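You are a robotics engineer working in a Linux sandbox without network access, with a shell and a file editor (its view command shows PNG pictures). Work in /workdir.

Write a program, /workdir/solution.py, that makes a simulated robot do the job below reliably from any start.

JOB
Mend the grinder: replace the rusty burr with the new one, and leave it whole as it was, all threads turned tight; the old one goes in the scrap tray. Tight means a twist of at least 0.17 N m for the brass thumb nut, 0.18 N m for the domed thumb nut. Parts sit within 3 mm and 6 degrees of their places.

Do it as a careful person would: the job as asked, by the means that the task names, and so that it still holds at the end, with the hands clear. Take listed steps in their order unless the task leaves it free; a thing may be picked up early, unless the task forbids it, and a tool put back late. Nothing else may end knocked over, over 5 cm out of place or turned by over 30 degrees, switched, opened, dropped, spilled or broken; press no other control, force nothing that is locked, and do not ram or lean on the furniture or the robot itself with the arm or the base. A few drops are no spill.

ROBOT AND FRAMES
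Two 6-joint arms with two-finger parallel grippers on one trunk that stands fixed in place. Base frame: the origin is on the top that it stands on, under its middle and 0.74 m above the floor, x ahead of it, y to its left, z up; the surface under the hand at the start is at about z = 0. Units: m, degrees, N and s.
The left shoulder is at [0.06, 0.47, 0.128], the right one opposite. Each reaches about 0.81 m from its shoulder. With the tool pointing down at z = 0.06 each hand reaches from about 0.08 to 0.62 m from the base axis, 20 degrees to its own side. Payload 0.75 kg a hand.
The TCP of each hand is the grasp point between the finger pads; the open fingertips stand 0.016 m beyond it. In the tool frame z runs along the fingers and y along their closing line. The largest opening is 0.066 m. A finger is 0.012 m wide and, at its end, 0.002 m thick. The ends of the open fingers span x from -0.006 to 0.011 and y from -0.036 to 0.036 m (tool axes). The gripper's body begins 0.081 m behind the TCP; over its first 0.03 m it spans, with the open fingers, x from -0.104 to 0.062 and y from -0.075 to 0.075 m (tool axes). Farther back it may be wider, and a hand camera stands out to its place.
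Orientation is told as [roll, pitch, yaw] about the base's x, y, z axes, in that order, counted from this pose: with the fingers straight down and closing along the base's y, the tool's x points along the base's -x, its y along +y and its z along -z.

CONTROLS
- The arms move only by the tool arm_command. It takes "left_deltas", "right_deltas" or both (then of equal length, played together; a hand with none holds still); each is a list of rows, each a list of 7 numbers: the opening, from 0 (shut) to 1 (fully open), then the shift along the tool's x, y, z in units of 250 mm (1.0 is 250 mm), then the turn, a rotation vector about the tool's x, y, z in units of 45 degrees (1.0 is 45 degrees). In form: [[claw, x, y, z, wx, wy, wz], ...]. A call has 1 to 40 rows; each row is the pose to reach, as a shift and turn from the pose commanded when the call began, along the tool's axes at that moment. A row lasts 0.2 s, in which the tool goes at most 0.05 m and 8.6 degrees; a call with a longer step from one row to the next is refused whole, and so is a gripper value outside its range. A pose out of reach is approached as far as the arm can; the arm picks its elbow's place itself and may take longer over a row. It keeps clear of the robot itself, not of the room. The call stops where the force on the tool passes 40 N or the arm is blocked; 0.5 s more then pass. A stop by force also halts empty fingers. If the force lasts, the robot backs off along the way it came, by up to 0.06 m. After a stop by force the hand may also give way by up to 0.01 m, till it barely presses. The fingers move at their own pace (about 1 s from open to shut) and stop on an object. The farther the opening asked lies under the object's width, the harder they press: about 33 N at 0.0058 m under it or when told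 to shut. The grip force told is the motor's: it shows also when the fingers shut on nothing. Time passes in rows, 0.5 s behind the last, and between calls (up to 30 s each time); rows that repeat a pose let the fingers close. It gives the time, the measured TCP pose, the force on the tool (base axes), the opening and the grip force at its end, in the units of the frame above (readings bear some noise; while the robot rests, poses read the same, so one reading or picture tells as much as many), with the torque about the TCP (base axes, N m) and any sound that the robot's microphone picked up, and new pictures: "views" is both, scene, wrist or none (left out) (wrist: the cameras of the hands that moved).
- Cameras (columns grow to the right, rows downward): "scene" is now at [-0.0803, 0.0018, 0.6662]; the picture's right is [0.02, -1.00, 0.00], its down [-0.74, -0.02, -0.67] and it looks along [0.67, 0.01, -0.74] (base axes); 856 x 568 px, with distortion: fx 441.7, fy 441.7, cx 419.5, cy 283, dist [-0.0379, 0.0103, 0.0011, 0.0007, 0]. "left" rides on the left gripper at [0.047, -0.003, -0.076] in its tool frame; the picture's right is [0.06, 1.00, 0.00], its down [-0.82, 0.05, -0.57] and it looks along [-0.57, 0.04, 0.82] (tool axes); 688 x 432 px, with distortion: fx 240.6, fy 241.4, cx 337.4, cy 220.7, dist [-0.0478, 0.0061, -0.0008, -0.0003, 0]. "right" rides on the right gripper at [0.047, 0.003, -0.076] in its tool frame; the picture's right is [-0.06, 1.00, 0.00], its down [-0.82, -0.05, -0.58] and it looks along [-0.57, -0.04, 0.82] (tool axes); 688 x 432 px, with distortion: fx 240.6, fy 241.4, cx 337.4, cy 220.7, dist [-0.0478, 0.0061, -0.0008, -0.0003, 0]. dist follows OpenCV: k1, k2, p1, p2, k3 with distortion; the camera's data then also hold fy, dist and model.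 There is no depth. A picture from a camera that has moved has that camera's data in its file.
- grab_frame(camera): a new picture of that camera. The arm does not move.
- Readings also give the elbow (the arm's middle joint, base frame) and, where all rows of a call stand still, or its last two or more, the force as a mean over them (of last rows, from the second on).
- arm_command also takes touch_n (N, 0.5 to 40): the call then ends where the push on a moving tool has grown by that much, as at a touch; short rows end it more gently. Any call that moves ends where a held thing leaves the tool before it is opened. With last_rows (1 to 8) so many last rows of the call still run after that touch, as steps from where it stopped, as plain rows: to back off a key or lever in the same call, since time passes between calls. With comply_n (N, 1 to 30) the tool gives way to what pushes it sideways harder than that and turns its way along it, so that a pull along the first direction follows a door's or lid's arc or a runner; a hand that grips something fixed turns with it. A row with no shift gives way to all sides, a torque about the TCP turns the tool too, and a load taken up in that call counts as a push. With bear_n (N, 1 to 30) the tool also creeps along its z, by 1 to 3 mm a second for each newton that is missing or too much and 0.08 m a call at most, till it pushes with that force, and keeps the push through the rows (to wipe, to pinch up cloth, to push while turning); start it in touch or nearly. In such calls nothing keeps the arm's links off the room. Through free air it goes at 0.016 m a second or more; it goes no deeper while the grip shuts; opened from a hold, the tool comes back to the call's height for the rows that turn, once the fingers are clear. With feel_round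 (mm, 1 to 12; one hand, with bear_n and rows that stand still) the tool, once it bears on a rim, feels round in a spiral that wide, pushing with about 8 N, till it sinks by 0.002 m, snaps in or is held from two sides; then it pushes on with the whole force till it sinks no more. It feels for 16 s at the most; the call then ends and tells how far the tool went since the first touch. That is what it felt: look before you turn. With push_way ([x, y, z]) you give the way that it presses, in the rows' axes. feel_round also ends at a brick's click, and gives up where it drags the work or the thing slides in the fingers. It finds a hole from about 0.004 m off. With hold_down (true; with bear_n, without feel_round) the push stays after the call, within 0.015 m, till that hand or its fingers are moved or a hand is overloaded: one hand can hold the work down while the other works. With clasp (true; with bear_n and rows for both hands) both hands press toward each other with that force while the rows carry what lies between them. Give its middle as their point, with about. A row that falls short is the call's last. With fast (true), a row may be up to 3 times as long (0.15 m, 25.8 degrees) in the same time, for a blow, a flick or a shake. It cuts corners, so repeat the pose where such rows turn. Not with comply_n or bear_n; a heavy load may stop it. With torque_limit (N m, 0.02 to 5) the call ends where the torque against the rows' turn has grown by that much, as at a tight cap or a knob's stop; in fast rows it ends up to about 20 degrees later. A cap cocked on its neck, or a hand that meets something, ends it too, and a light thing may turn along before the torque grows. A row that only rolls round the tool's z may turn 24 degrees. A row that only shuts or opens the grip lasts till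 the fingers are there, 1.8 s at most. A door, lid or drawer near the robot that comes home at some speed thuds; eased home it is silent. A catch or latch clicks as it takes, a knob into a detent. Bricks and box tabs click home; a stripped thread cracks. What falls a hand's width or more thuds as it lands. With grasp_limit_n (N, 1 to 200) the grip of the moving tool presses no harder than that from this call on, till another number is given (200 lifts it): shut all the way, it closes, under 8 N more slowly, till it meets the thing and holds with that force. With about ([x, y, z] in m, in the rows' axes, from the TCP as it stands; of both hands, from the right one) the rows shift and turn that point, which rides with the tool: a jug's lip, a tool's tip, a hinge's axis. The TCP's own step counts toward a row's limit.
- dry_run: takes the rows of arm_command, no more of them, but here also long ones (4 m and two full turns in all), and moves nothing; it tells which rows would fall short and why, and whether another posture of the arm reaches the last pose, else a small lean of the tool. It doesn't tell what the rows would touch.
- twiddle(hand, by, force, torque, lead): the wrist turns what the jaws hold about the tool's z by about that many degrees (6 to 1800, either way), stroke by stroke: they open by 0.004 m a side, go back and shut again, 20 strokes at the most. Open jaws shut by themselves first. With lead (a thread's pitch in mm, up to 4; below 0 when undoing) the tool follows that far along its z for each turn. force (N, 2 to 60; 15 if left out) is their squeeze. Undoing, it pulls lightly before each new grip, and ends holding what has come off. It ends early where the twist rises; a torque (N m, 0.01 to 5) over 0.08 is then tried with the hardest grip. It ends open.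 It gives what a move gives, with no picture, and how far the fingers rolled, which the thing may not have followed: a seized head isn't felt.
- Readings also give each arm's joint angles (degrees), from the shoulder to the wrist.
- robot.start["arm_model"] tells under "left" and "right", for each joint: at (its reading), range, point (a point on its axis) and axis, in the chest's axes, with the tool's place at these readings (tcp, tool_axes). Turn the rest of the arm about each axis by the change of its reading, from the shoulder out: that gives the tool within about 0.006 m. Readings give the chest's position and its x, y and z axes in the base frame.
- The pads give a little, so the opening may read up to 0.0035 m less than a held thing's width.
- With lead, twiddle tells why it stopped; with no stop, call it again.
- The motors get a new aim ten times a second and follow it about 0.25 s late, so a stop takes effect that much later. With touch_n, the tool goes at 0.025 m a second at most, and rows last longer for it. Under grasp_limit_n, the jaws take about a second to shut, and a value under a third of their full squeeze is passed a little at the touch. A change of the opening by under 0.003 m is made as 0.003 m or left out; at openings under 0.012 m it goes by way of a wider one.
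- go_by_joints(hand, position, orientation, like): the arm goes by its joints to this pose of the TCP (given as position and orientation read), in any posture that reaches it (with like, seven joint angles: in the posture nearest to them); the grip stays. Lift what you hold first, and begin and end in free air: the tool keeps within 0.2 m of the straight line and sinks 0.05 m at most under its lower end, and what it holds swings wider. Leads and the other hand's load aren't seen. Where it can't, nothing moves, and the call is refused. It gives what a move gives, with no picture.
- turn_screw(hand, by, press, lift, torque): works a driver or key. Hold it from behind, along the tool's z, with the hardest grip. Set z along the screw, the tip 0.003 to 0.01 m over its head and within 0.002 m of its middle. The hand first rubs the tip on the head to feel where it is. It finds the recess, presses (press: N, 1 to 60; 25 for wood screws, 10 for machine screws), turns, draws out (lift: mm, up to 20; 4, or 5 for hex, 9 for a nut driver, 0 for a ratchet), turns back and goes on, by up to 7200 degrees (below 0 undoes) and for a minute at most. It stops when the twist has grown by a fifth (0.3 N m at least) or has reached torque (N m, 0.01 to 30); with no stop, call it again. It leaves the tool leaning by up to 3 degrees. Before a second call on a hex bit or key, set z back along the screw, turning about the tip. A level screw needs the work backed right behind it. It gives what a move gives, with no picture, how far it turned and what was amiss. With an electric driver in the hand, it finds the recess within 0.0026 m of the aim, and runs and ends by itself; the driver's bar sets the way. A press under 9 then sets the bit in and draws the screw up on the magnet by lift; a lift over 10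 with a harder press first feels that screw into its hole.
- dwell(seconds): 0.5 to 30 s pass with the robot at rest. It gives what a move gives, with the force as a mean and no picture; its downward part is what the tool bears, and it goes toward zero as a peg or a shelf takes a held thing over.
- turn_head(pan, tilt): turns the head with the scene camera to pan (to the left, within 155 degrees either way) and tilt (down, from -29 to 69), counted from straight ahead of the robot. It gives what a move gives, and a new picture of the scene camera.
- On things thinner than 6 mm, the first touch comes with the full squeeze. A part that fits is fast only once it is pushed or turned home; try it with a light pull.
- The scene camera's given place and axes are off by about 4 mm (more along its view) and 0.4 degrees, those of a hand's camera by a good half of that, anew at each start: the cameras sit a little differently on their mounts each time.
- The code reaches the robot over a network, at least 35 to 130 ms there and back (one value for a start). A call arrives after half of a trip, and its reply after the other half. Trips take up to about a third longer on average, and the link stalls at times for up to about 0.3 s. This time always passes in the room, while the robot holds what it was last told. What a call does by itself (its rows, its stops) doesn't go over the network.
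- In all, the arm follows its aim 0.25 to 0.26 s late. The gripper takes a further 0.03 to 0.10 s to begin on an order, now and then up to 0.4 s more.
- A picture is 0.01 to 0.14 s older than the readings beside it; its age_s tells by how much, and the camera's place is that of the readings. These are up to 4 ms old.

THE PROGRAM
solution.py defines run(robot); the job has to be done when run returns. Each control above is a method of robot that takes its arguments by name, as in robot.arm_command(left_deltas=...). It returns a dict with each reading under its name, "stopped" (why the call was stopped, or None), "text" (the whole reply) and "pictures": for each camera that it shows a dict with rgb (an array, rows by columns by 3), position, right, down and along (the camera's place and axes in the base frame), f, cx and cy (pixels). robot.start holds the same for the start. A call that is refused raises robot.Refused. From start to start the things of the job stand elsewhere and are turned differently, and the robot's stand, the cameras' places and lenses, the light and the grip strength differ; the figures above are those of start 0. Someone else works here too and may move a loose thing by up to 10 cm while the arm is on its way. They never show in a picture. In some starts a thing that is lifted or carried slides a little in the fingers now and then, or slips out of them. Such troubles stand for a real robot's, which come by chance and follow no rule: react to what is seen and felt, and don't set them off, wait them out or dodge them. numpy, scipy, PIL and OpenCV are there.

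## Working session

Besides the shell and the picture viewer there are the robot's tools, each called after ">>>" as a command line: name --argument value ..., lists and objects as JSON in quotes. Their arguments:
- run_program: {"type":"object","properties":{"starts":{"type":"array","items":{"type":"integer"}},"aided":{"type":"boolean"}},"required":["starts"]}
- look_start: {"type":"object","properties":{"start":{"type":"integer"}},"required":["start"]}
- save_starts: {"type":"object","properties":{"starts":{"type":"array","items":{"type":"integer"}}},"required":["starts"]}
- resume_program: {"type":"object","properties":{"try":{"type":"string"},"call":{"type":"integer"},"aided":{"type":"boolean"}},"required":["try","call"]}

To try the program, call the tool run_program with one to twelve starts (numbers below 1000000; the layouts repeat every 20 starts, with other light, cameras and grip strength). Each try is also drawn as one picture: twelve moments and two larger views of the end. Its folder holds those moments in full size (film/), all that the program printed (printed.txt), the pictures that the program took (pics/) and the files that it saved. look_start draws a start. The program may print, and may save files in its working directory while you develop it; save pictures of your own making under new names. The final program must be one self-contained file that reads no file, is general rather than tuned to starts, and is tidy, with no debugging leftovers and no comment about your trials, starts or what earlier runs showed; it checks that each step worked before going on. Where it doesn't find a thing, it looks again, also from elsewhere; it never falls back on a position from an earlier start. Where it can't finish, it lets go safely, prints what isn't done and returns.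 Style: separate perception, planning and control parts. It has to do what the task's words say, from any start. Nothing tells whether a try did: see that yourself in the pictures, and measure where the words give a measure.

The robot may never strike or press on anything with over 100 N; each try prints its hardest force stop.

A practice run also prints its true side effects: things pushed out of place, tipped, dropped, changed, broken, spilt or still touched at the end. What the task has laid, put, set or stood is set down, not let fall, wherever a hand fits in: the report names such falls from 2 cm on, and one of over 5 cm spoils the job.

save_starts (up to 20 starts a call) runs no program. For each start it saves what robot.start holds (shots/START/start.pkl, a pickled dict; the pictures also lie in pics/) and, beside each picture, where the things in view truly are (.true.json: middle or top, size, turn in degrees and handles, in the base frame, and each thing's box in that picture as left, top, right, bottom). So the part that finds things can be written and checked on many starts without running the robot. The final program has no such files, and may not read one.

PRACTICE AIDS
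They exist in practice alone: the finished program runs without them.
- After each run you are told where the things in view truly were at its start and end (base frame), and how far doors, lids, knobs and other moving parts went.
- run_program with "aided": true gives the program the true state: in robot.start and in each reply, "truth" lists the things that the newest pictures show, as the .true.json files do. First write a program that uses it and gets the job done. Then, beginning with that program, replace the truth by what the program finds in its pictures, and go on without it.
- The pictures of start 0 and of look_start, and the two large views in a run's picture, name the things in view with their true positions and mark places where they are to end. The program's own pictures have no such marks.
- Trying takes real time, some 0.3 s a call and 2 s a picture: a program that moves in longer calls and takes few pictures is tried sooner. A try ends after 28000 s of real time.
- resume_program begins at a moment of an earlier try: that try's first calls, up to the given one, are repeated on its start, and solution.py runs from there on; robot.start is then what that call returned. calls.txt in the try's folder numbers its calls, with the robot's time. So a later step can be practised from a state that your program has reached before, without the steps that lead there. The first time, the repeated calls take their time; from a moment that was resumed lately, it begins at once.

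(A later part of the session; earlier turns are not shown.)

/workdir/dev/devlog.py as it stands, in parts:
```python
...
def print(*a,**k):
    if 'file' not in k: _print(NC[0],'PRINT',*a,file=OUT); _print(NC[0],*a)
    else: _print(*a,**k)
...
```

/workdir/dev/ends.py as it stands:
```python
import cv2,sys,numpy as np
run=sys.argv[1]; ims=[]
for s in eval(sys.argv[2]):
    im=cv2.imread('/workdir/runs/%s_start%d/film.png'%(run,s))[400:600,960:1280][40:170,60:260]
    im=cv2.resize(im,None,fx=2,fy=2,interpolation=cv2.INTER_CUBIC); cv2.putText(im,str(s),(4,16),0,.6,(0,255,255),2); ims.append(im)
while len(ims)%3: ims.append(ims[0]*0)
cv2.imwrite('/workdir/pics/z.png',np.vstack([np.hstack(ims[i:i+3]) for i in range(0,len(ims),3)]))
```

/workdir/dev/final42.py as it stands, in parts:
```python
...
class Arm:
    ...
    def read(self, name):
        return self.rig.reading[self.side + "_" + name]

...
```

>>> run_program --starts '[1200,2301,3402,4503,5604,6705,7806,8907,9008,10113,11216,12317]'

```text
start 1200: the program ran to its end; ended at 1292 s after 825 calls; force stops 0; side effects: none; picture: runs/042_start1200/film.png
truly, at the start (base frame, m): grounds drawer middle [0.272, 0.11, 0.045], turned -90.0 degrees; burr middle [0.287, 0.322, 0.03], turned -175.0 degrees; iron hopper middle [0.295, 0.11, 0.124], turned -90.0 degrees; crank middle [0.295, 0.067, 0.169], turned -90.0 degrees; brass thumb nut middle [0.238, 0.167, 0.109], turned -90.0 degrees; brass thumb nut middle [0.352, 0.053, 0.109], turned -90.0 degrees; domed thumb nut middle [0.295, 0.11, 0.173], turned -90.0 degrees; rusty burr middle [0.295, 0.11, 0.115], turned -90.0 degrees; scrap top [0.28, -0.315, 0.004], turned -90.0 degrees; coffee grinder middle [0.295, 0.11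, 0.092], turned -90.0 degrees; grinder parts board middle [0.355, 0.11, 0.006], turned -90.0 degrees; scrap tray middle [0.28, -0.315, 0.011], turned -90.0 degrees; grinder leaflet middle [0.648, 0.134, 0.133], turned -87.0 degrees
truly, at the end (base frame, m): grounds drawer middle [0.272, 0.11, 0.045], turned -90.0 degrees; burr middle [0.296, 0.109, 0.115], turned -174.0 degrees; iron hopper middle [0.296, 0.11, 0.124], turned -90.0 degrees; crank middle [0.295, 0.066, 0.169], turned -90.0 degrees; brass thumb nut middle [0.238, 0.167, 0.109], turned -46.0 degrees; brass thumb nut middle [0.352, 0.053, 0.109], turned -110.0 degrees; domed thumb nut middle [0.295, 0.11, 0.173], turned 23.0 degrees; rusty burr middle [0.278, -0.317, 0.022], turned -150.0 degrees; scrap top [0.28, -0.315, 0.004], turned -90.0 degrees; scrap tray middle [0.28, -0.315, 0.011], turned -90.0 degrees; coffee grinder middle [0.295, 0.11, 0.092], turned -90.0 degrees
Setback: the hopper is not where it should be
The grinder has its new burr and is whole again; the rusty burr is in the scrap tray.

start 2301: the program ran to its end; ended at 1313 s after 834 calls; force stops 0; side effects: none; picture: runs/042_start2301/film.png
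truly, at the start (base frame, m): grounds drawer middle [0.271, 0.01, 0.045], turned -90.0 degrees; burr middle [0.348, -0.119, 0.03], turned -44.0 degrees; iron hopper middle [0.295, 0.01, 0.124], turned -90.0 degrees; crank middle [0.295, -0.033, 0.169], turned -90.0 degrees; brass thumb nut middle [0.238, 0.067, 0.109], turned -90.0 degrees; brass thumb nut middle [0.352, -0.047, 0.109], turned -90.0 degrees; domed thumb nut middle [0.295, 0.01, 0.173], turned -90.0 degrees; rusty burr middle [0.295, 0.01, 0.115], turned -90.0 degrees; scrap top [0.28, -0.415, 0.004], turned -90.0 degrees; coffee grinder middle [0.295, 0.01, 0.092], turned -90.0 degrees; grinder parts board middle [0.355, 0.01, 0.006], turned -90.0 degrees; scrap tray middle [0.28, -0.415, 0.011], turned -90.0 degrees
truly, at the end (base frame, m): grounds drawer middle [0.272, 0.01, 0.045], turned -90.0 degrees; burr middle [0.296, 0.01, 0.115], turned -45.0 degrees; iron hopper middle [0.295, 0.01, 0.124], turned -90.0 degrees; crank middle [0.295, -0.033, 0.169], turned -90.0 degrees; brass thumb nut middle [0.239, 0.067, 0.109], turned -87.0 degrees; brass thumb nut middle [0.352, -0.047, 0.109], turned -66.0 degrees; domed thumb nut middle [0.295, 0.01, 0.173], turned -5.0 degrees; rusty burr middle [0.283, -0.409, 0.022], turned -149.0 degrees; scrap top [0.28, -0.415, 0.004], turned -90.0 degrees; scrap tray middle [0.28, -0.415, 0.011], turned -90.0 degrees
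The grinder has its new burr and is whole again; the rusty burr is in the scrap tray.

start 3402: the program ran to its end; ended at 1290 s after 825 calls; force stops 0; side effects: none; picture: runs/042_start3402/film.png
truly, at the start (base frame, m): grounds drawer middle [0.271, 0.06, 0.045], turned -90.0 degrees; burr middle [0.329, -0.094, 0.03], turned -141.0 degrees; iron hopper middle [0.295, 0.06, 0.124], turned -90.0 degrees; crank middle [0.295, 0.017, 0.169], turned -90.0 degrees; brass thumb nut middle [0.238, 0.117, 0.109], turned -90.0 degrees; brass thumb nut middle [0.352, 0.003, 0.109], turned -90.0 degrees; domed thumb nut middle [0.295, 0.06, 0.173], turned -90.0 degrees; rusty burr middle [0.295, 0.06, 0.115], turned -90.0 degrees; scrap top [0.28, -0.365, 0.004], turned -90.0 degrees; coffee grinder middle [0.295, 0.06, 0.092], turned -90.0 degrees; grinder parts board middle [0.355, 0.06, 0.006], turned -90.0 degrees; scrap tray middle [0.28, -0.365, 0.011], turned -90.0 degrees; grinder leaflet middle [0.652, 0.102, 0.133], turned -96.0 degrees
truly, at the end (base frame, m): grounds drawer middle [0.27, 0.058, 0.045], turned -93.0 degrees; burr middle [0.293, 0.057, 0.115], turned -143.0 degrees; iron hopper middle [0.292, 0.057, 0.124], turned -93.0 degrees; crank middle [0.291, 0.014, 0.169], turned -92.0 degrees; brass thumb nut middle [0.239, 0.116, 0.109], turned -80.0 degrees; brass thumb nut middle [0.348, -0.003, 0.109], turned -86.0 degrees; domed thumb nut middle [0.293, 0.057, 0.173], turned 56.0 degrees; rusty burr middle [0.286, -0.363, 0.022], turned -116.0 degrees; scrap top [0.28, -0.365, 0.004], turned -90.0 degrees; scrap tray middle [0.28, -0.365, 0.011], turned -90.0 degrees
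The grinder has its new burr and is whole again; the rusty burr is in the scrap tray.

start 4503: the program ran to its end; ended at 1358 s after 802 calls; force stops 0; side effects: none; picture: runs/042_start4503/film.png
truly, at the start (base frame, m): grounds drawer middle [0.271, 0.11, 0.045], turned -90.0 degrees; burr middle [0.219, 0.27, 0.03], turned 121.0 degrees; iron hopper middle [0.295, 0.11, 0.124], turned -90.0 degrees; crank middle [0.295, 0.067, 0.169], turned -90.0 degrees; brass thumb nut middle [0.238, 0.167, 0.109], turned -90.0 degrees; brass thumb nut middle [0.352, 0.053, 0.109], turned -90.0 degrees; domed thumb nut middle [0.295, 0.11, 0.173], turned -90.0 degrees; rusty burr middle [0.295, 0.11, 0.115], turned -90.0 degrees; scrap top [0.28, -0.315, 0.004], turned -90.0 degrees; coffee grinder middle [0.295, 0.11, 0.092], turned -90.0 degrees; grinder parts board middle [0.355, 0.11, 0.006], turned -90.0 degrees; scrap tray middle [0.28, -0.315, 0.011], turned -90.0 degrees; grinder leaflet middle [0.662, 0.121, 0.133], turned -90.0 degrees
truly, at the end (base frame, m): grounds drawer middle [0.271, 0.11, 0.045], turned -90.0 degrees; burr middle [0.295, 0.11, 0.115], turned 123.0 degrees; iron hopper middle [0.295, 0.109, 0.124], turned -90.0 degrees; crank middle [0.294, 0.067, 0.169], turned -90.0 degrees; brass thumb nut middle [0.238, 0.167, 0.109], turned -51.0 degrees; brass thumb nut middle [0.352, 0.053, 0.109], turned -67.0 degrees; domed thumb nut middle [0.295, 0.11, 0.173], turned 28.0 degrees; rusty burr middle [0.274, -0.313, 0.022], turned -134.0 degrees; scrap top [0.28, -0.315, 0.004], turned -90.0 degrees; scrap tray middle [0.28, -0.315, 0.011], turned -90.0 degrees; coffee grinder middle [0.295, 0.11, 0.092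], turned -90.0 degrees
The grinder has its new burr and is whole again; the rusty burr is in the scrap tray.

start 5604: the program ran to its end; ended at 1357 s after 891 calls; force stops 0; side effects: none; picture: runs/042_start5604/film.png
truly, at the start (base frame, m): grounds drawer middle [0.271, 0.06, 0.045], turned -90.0 degrees; burr middle [0.352, 0.191, 0.03], turned -55.0 degrees; iron hopper middle [0.295, 0.06, 0.124], turned -90.0 degrees; crank middle [0.295, 0.017, 0.169], turned -90.0 degrees; brass thumb nut middle [0.238, 0.117, 0.109], turned -90.0 degrees; brass thumb nut middle [0.352, 0.003, 0.109], turned -90.0 degrees; domed thumb nut middle [0.295, 0.06, 0.173], turned -90.0 degrees; rusty burr middle [0.295, 0.06, 0.115], turned -90.0 degrees; scrap top [0.28, -0.365, 0.004], turned -90.0 degrees; coffee grinder middle [0.295, 0.06, 0.092], turned -90.0 degrees; grinder parts board middle [0.355, 0.06, 0.006], turned -90.0 degrees; scrap tray middle [0.28, -0.365, 0.011], turned -90.0 degrees; grinder leaflet middle [0.644, 0.061, 0.133], turned -92.0 degrees
truly, at the end (base frame, m): grounds drawer middle [0.267, 0.056, 0.045], turned -94.0 degrees; burr middle [0.291, 0.054, 0.115], turned -49.0 degrees; iron hopper middle [0.29, 0.054, 0.124], turned -94.0 degrees; crank middle [0.287, 0.012, 0.169], turned -94.0 degrees; brass thumb nut middle [0.238, 0.116, 0.109], turned -68.0 degrees; brass thumb nut middle [0.344, -0.006, 0.109], turned -94.0 degrees; domed thumb nut middle [0.291, 0.055, 0.173], turned 49.0 degrees; rusty burr middle [0.289, -0.362, 0.022], turned -163.0 degrees; scrap top [0.28, -0.365, 0.004], turned -90.0 degrees; scrap tray middle [0.28, -0.365, 0.011], turned -90.0 degrees
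Setback: the front brass nut slipped out of the hand
The grinder has its new burr and is whole again; the rusty burr is in the scrap tray.

start 6705: the program ran to its end; ended at 1376 s after 874 calls; force stops 0; side effects: none; picture: runs/042_start6705/film.png
truly, at the start (base frame, m): grounds drawer middle [0.271, 0.06, 0.045], turned -90.0 degrees; burr middle [0.261, 0.228, 0.03], turned -107.0 degrees; iron hopper middle [0.295, 0.06, 0.124], turned -90.0 degrees; crank middle [0.295, 0.017, 0.169], turned -90.0 degrees; brass thumb nut middle [0.238, 0.117, 0.109], turned -90.0 degrees; brass thumb nut middle [0.352, 0.003, 0.109], turned -90.0 degrees; domed thumb nut middle [0.295, 0.06, 0.173], turned -90.0 degrees; rusty burr middle [0.295, 0.06, 0.115], turned -90.0 degrees; scrap top [0.28, -0.365, 0.004], turned -90.0 degrees; coffee grinder middle [0.295, 0.06, 0.092], turned -90.0 degrees; grinder parts board middle [0.355, 0.06, 0.006], turned -90.0 degrees; scrap tray middle [0.28, -0.365, 0.011], turned -90.0 degrees
truly, at the end (base frame, m): grounds drawer middle [0.27, 0.058, 0.045], turned -92.0 degrees; burr middle [0.294, 0.057, 0.115], turned -110.0 degrees; iron hopper middle [0.294, 0.057, 0.124], turned -92.0 degrees; crank middle [0.292, 0.014, 0.169], turned -91.0 degrees; brass thumb nut middle [0.238, 0.116, 0.109], turned -84.0 degrees; brass thumb nut middle [0.348, -0.002, 0.109], turned -70.0 degrees; domed thumb nut middle [0.293, 0.057, 0.173], turned 32.0 degrees; rusty burr middle [0.295, -0.362, 0.022], turned -130.0 degrees; scrap top [0.28, -0.365, 0.004], turned -90.0 degrees; scrap tray middle [0.28, -0.365, 0.011], turned -90.0 degrees
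The grinder has its new burr and is whole again; the rusty burr is in the scrap tray.

start 7806: the program ran to its end; ended at 1307 s after 811 calls; force stops 0; side effects: none; picture: runs/042_start7806/film.png
truly, at the start (base frame, m): grounds drawer middle [0.272, -0.04, 0.045], turned -90.0 degrees; burr middle [0.3, 0.172, 0.03], turned -88.0 degrees; iron hopper middle [0.295, -0.04, 0.124], turned -90.0 degrees; crank middle [0.295, -0.083, 0.169], turned -90.0 degrees; brass thumb nut middle [0.238, 0.017, 0.109], turned -90.0 degrees; brass thumb nut middle [0.352, -0.097, 0.109], turned -90.0 degrees; domed thumb nut middle [0.295, -0.04, 0.173], turned -90.0 degrees; rusty burr middle [0.295, -0.04, 0.115], turned -90.0 degrees; scrap top [0.28, -0.465, 0.004], turned -90.0 degrees; scrap tray middle [0.28, -0.465, 0.011], turned -90.0 degrees; coffee grinder middle [0.295, -0.04, 0.092], turned -90.0 degrees; grinder parts board middle [0.355, -0.04, 0.006], turned -90.0 degrees
truly, at the end (base frame, m): grounds drawer middle [0.271, -0.04, 0.045], turned -91.0 degrees; burr middle [0.294, -0.041, 0.115], turned -121.0 degrees; iron hopper middle [0.295, -0.04, 0.124], turned -90.0 degrees; crank middle [0.293, -0.084, 0.169], turned -91.0 degrees; brass thumb nut middle [0.238, 0.017, 0.109], turned 56.0 degrees; brass thumb nut middle [0.35, -0.099, 0.109], turned -108.0 degrees; domed thumb nut middle [0.294, -0.041, 0.173], turned 43.0 degrees; rusty burr middle [0.288, -0.461, 0.022], turned -179.0 degrees; scrap top [0.28, -0.465, 0.004], turned -90.0 degrees; scrap tray middle [0.28, -0.465, 0.011], turned -90.0 degrees
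The grinder has its new burr and is whole again; the rusty burr is in the scrap tray.

start 8907: the program ran to its end; ended at 1404 s after 899 calls; force stops 0; side effects: none; picture: runs/042_start8907/film.png
truly, at the start (base frame, m): grounds drawer middle [0.272, 0.06, 0.045], turned -90.0 degrees; burr middle [0.297, 0.22, 0.03], turned 137.0 degrees; iron hopper middle [0.295, 0.06, 0.124], turned -90.0 degrees; crank middle [0.295, 0.017, 0.169], turned -90.0 degrees; brass thumb nut middle [0.238, 0.117, 0.109], turned -90.0 degrees; brass thumb nut middle [0.352, 0.003, 0.109], turned -90.0 degrees; domed thumb nut middle [0.295, 0.06, 0.173], turned -90.0 degrees; rusty burr middle [0.295, 0.06, 0.115], turned -90.0 degrees; scrap top [0.28, -0.365, 0.004], turned -90.0 degrees; coffee grinder middle [0.295, 0.06, 0.092], turned -90.0 degrees; grinder parts board middle [0.355, 0.06, 0.006], turned -90.0 degrees; scrap tray middle [0.28, -0.365, 0.011], turned -90.0 degrees; grinder leaflet middle [0.657, 0.135, 0.133], turned -89.0 degrees
truly, at the end (base frame, m): grounds drawer middle [0.269, 0.057, 0.045], turned -97.0 degrees; burr middle [0.293, 0.055, 0.115], turned 125.0 degrees; iron hopper middle [0.292, 0.055, 0.124], turned -97.0 degrees; crank middle [0.287, 0.012, 0.169], turned -97.0 degrees; brass thumb nut middle [0.243, 0.119, 0.109], turned -171.0 degrees; brass thumb nut middle [0.342, -0.009, 0.109], turned 52.0 degrees; domed thumb nut middle [0.292, 0.055, 0.173], turned 9.0 degrees; rusty burr middle [0.295, -0.359, 0.022], turned -118.0 degrees; scrap top [0.28, -0.365, 0.004], turned -90.0 degrees; scrap tray middle [0.28, -0.365, 0.011], turned -90.0 degrees
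The grinder has its new burr and is whole again; the rusty burr is in the scrap tray.

start 9008: the program ran to its end; ended at 1211 s after 779 calls; force stops 0; side effects: none; picture: runs/042_start9008/film.png
truly, at the start (base frame, m): grounds drawer middle [0.271, 0.11, 0.045], turned -90.0 degrees; burr middle [0.222, 0.313, 0.03], turned -9.0 degrees; iron hopper middle [0.295, 0.11, 0.124], turned -90.0 degrees; crank middle [0.295, 0.067, 0.169], turned -90.0 degrees; brass thumb nut middle [0.238, 0.167, 0.109], turned -90.0 degrees; brass thumb nut middle [0.352, 0.053, 0.109], turned -90.0 degrees; domed thumb nut middle [0.295, 0.11, 0.173], turned -90.0 degrees; rusty burr middle [0.295, 0.11, 0.115], turned -90.0 degrees; scrap top [0.28, -0.315, 0.004], turned -90.0 degrees; coffee grinder middle [0.295, 0.11, 0.092], turned -90.0 degrees; grinder parts board middle [0.355, 0.11, 0.006], turned -90.0 degrees; scrap tray middle [0.28, -0.315, 0.011], turned -90.0 degrees
truly, at the end (base frame, m): grounds drawer middle [0.272, 0.11, 0.045], turned -90.0 degrees; burr middle [0.296, 0.109, 0.115], turned 0.0 degrees; iron hopper middle [0.295, 0.109, 0.124], turned -90.0 degrees; crank middle [0.295, 0.067, 0.169], turned -89.0 degrees; brass thumb nut middle [0.238, 0.167, 0.109], turned -83.0 degrees; brass thumb nut middle [0.352, 0.053, 0.109], turned -57.0 degrees; domed thumb nut middle [0.295, 0.11, 0.173], turned 32.0 degrees; rusty burr middle [0.279, -0.317, 0.022], turned -134.0 degrees; scrap top [0.28, -0.315, 0.004], turned -90.0 degrees; scrap tray middle [0.28, -0.315, 0.011], turned -90.0 degrees; coffee grinder middle [0.295, 0.11, 0.092], turned -90.0 degrees
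The grinder has its new burr and is whole again; the rusty burr is in the scrap tray.

start 10113: the program ran to its end; ended at 1366 s after 862 calls; force stops 0; side effects: none; picture: runs/042_start10113/film.png
truly, at the start (base frame, m): grounds drawer middle [0.271, 0.01, 0.045], turned -90.0 degrees; burr middle [0.303, 0.198, 0.03], turned 136.0 degrees; iron hopper middle [0.295, 0.01, 0.124], turned -90.0 degrees; crank middle [0.295, -0.033, 0.169], turned -90.0 degrees; brass thumb nut middle [0.238, 0.067, 0.109], turned -90.0 degrees; brass thumb nut middle [0.352, -0.047, 0.109], turned -90.0 degrees; domed thumb nut middle [0.295, 0.01, 0.173], turned -90.0 degrees; rusty burr middle [0.295, 0.01, 0.115], turned -90.0 degrees; scrap top [0.28, -0.415, 0.004], turned -90.0 degrees; coffee grinder middle [0.295, 0.01, 0.092], turned -90.0 degrees; grinder parts board middle [0.355, 0.01, 0.006], turned -90.0 degrees; scrap tray middle [0.28, -0.415, 0.011], turned -90.0 degrees; grinder leaflet middle [0.652, 0.0, 0.133], turned -92.0 degrees
truly, at the end (base frame, m): grounds drawer middle [0.271, 0.009, 0.045], turned -91.0 degrees; burr middle [0.294, 0.01, 0.115], turned -132.0 degrees; iron hopper middle [0.294, 0.01, 0.124], turned -90.0 degrees; crank middle [0.293, -0.034, 0.169], turned -92.0 degrees; brass thumb nut middle [0.238, 0.067, 0.109], turned -63.0 degrees; brass thumb nut middle [0.351, -0.048, 0.109], turned -55.0 degrees; domed thumb nut middle [0.294, 0.009, 0.173], turned 16.0 degrees; rusty burr middle [0.28, -0.411, 0.022], turned -148.0 degrees; scrap top [0.28, -0.415, 0.004], turned -90.0 degrees; scrap tray middle [0.28, -0.415, 0.011], turned -90.0 degrees
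Setback: the new burr is not where it should be
The grinder has its new burr and is whole again; the rusty burr is in the scrap tray.

start 11216: the program ran to its end; ended at 1496 s after 1018 calls; force stops 0; side effects: none; picture: runs/042_start11216/film.png
truly, at the start (base frame, m): grounds drawer middle [0.271, 0.06, 0.045], turned -90.0 degrees; burr middle [0.43, 0.068, 0.03], turned -137.0 degrees; iron hopper middle [0.295, 0.06, 0.124], turned -90.0 degrees; crank middle [0.295, 0.017, 0.169], turned -90.0 degrees; brass thumb nut middle [0.238, 0.117, 0.109], turned -90.0 degrees; brass thumb nut middle [0.352, 0.003, 0.109], turned -90.0 degrees; domed thumb nut middle [0.295, 0.06, 0.173], turned -90.0 degrees; rusty burr middle [0.295, 0.06, 0.115], turned -90.0 degrees; scrap top [0.28, -0.365, 0.004], turned -90.0 degrees; coffee grinder middle [0.295, 0.06, 0.092], turned -90.0 degrees; grinder parts board middle [0.355, 0.06, 0.006], turned -90.0 degrees; scrap tray middle [0.28, -0.365, 0.011], turned -90.0 degrees
truly, at the end (base frame, m): grounds drawer middle [0.269, 0.057, 0.045], turned -94.0 degrees; burr middle [0.293, 0.055, 0.115], turned 41.0 degrees; iron hopper middle [0.292, 0.056, 0.124], turned -93.0 degrees; crank middle [0.29, 0.012, 0.169], turned -93.0 degrees; brass thumb nut middle [0.239, 0.116, 0.109], turned -66.0 degrees; brass thumb nut middle [0.346, -0.005, 0.109], turned -73.0 degrees; domed thumb nut middle [0.292, 0.055, 0.173], turned 8.0 degrees; rusty burr middle [0.287, -0.36, 0.022], turned -153.0 degrees; scrap top [0.28, -0.365, 0.004], turned -90.0 degrees; scrap tray middle [0.28, -0.365, 0.011], turned -90.0 degrees
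Setback: the new burr does not go onto its seat
The grinder has its new burr and is whole again; the rusty burr is in the scrap tray.

start 12317: the program ran to its end; ended at 1294 s after 828 calls; force stops 0; side effects: none; picture: runs/042_start12317/film.png
truly, at the start (base frame, m): grounds drawer middle [0.222, -0.04, 0.045], turned -90.0 degrees; burr middle [0.273, 0.1, 0.03], turned 38.0 degrees; iron hopper middle [0.245, -0.04, 0.124], turned -90.0 degrees; crank middle [0.245, -0.083, 0.169], turned -90.0 degrees; brass thumb nut middle [0.188, 0.017, 0.109], turned -90.0 degrees; brass thumb nut middle [0.302, -0.097, 0.109], turned -90.0 degrees; domed thumb nut middle [0.245, -0.04, 0.173], turned -90.0 degrees; rusty burr middle [0.245, -0.04, 0.115], turned -90.0 degrees; scrap top [0.23, -0.465, 0.004], turned -90.0 degrees; scrap tray middle [0.23, -0.465, 0.011], turned -90.0 degrees; coffee grinder middle [0.245, -0.04, 0.092], turned -90.0 degrees; grinder parts board middle [0.305, -0.04, 0.006], turned -90.0 degrees
truly, at the end (base frame, m): grounds drawer middle [0.221, -0.04, 0.045], turned -91.0 degrees; burr middle [0.245, -0.04, 0.115], turned 30.0 degrees; iron hopper middle [0.244, -0.04, 0.124], turned -90.0 degrees; crank middle [0.244, -0.084, 0.169], turned -90.0 degrees; brass thumb nut middle [0.189, 0.017, 0.109], turned -39.0 degrees; brass thumb nut middle [0.301, -0.098, 0.109], turned -92.0 degrees; domed thumb nut middle [0.245, -0.041, 0.173], turned 39.0 degrees; rusty burr middle [0.233, -0.468, 0.022], turned -165.0 degrees; scrap top [0.23, -0.465, 0.004], turned -90.0 degrees; scrap tray middle [0.23, -0.465, 0.011], turned -90.0 degrees
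The grinder has its new burr and is whole again; the rusty burr is in the scrap tray.
```

```bash
cd /workdir/dev; cmp ../solution.py ../runs/042_start1200/solution.py && echo same-as-tested; python ends.py 042 "[1200,2301,3402,4503,5604,6705,7806,8907,9008,10113,11216,12317]"; python - <<'E'
import numpy as np
# reported true end states (mm, degrees): drawer, burr, hopper, crank, front nut, rear nut, domed nut
E={1200:((295,110),(272,110,-90),(296,109),(296,110,-90),(295,66,-90),(238,167),(352,53),(295,110)),
2301:((295,10),(272,10,-90),(296,10),(295,10,-90),(295,-33,-90),(239,67),(352,-47),(295,10)),
3402:((295,60),(270,58,-93),(293,57),(292,57,-93),(291,14,-92),(239,116),(348,-3),(293,57)),
4503:((295,110),(271,110,-90),(295,110),(295,109,-90),(294,67,-90),(238,167),(352,53),(295,110)),
5604:((295,60),(267,56,-94),(291,54),(290,54,-94),(287,12,-94),(238,116),(344,-6),(291,55)),
6705:((295,60),(270,58,-92),(294,57),(294,57,-92),(292,14,-91),(238,116),(348,-2),(293,57)),
7806:((295,-40),(271,-40,-91),(294,-41),(295,-40,-90),(293,-84,-91),(238,17),(350,-99),(294,-41)),
8907:((295,60),(269,57,-97),(293,55),(292,55,-97),(287,12,-97),(243,119),(342,-9),(292,55)),
9008:((295,110),(272,110,-90),(296,109),(295,109,-90),(295,67,-89),(238,167),(352,53),(295,110)),
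10113:((295,10),(271,9,-91),(294,10),(294,10,-90),(293,-34,-92),(238,67),(351,-48),(294,9)),
11216:((295,60),(269,57,-94),(293,55),(292,56,-93),(290,12,-93),(239,116),(346,-5),(292,55)),
12317:((245,-40),(221,-40,-91),(245,-40),(244,-40,-90),(244,-84,-90),(189,17),(301,-98),(245,-41))}
N=np.array([(0,0),(0,0),(0,-43),(-57,57),(57,-57),(0,0)])
for s,(c0,d,*P) in E.items():
    a=np.radians(d[2]+90); R=np.array([[np.cos(a),-np.sin(a)],[np.sin(a),np.cos(a)]]); c=np.array(d[:2])+R@[23.5,0]
    print(s,'worst part %.1f mm'%np.linalg.norm(np.array([p[:2] for p in P])-(c+N@R.T),axis=1).max(),max(abs(p[2]-d[2]) for p in P if len(p)>2),'deg; grinder moved %.1f mm'%np.linalg.norm(c-c0),d[2]+90,'deg')
E
```

```text
same-as-tested
1200 worst part 1.1 mm 0 deg; grinder moved 0.5 mm 0 deg
2301 worst part 0.5 mm 0 deg; grinder moved 0.5 mm 0 deg
3402 worst part 1.5 mm 1 deg; grinder moved 3.6 mm -3 deg
4503 worst part 1.1 mm 0 deg; grinder moved 0.5 mm 0 deg
5604 worst part 0.9 mm 0 deg; grinder moved 7.3 mm -4 deg
6705 worst part 0.5 mm 1 deg; grinder moved 3.2 mm -2 deg
7806 worst part 1.0 mm 1 deg; grinder moved 0.6 mm -1 deg
8907 worst part 1.4 mm 0 deg; grinder moved 6.4 mm -7 deg
9008 worst part 1.1 mm 1 deg; grinder moved 0.5 mm 0 deg
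10113 worst part 1.5 mm 1 deg; grinder moved 1.5 mm -1 deg
11216 worst part 0.8 mm 1 deg; grinder moved 5.3 mm -4 deg
12317 worst part 0.8 mm 1 deg; grinder moved 0.6 mm -1 deg
```

View /workdir/pics/z.png

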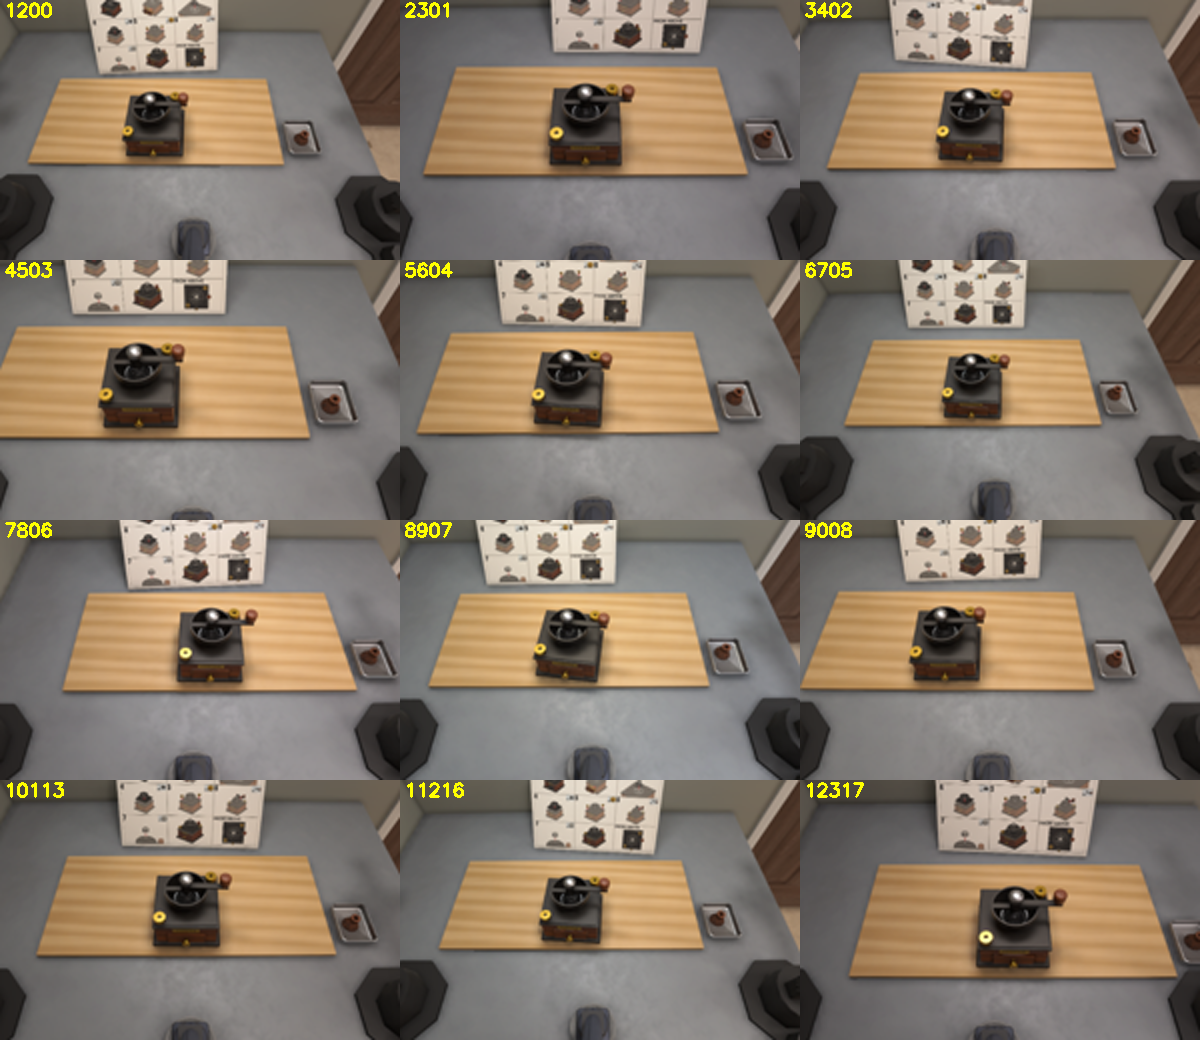

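```bash
cd /workdir && cmp solution.py dev/final42.py && echo identical && python3 -c "import ast;ast.parse(open('solution.py').read());print('parses')" && wc -l solution.py && grep -nE "open\(|imwrite|imread|pickle|np\.load|np\.save|truth" solution.py; echo "grep rc $?"
```

```text
identical
parses
2323 solution.py
grep rc 1
```

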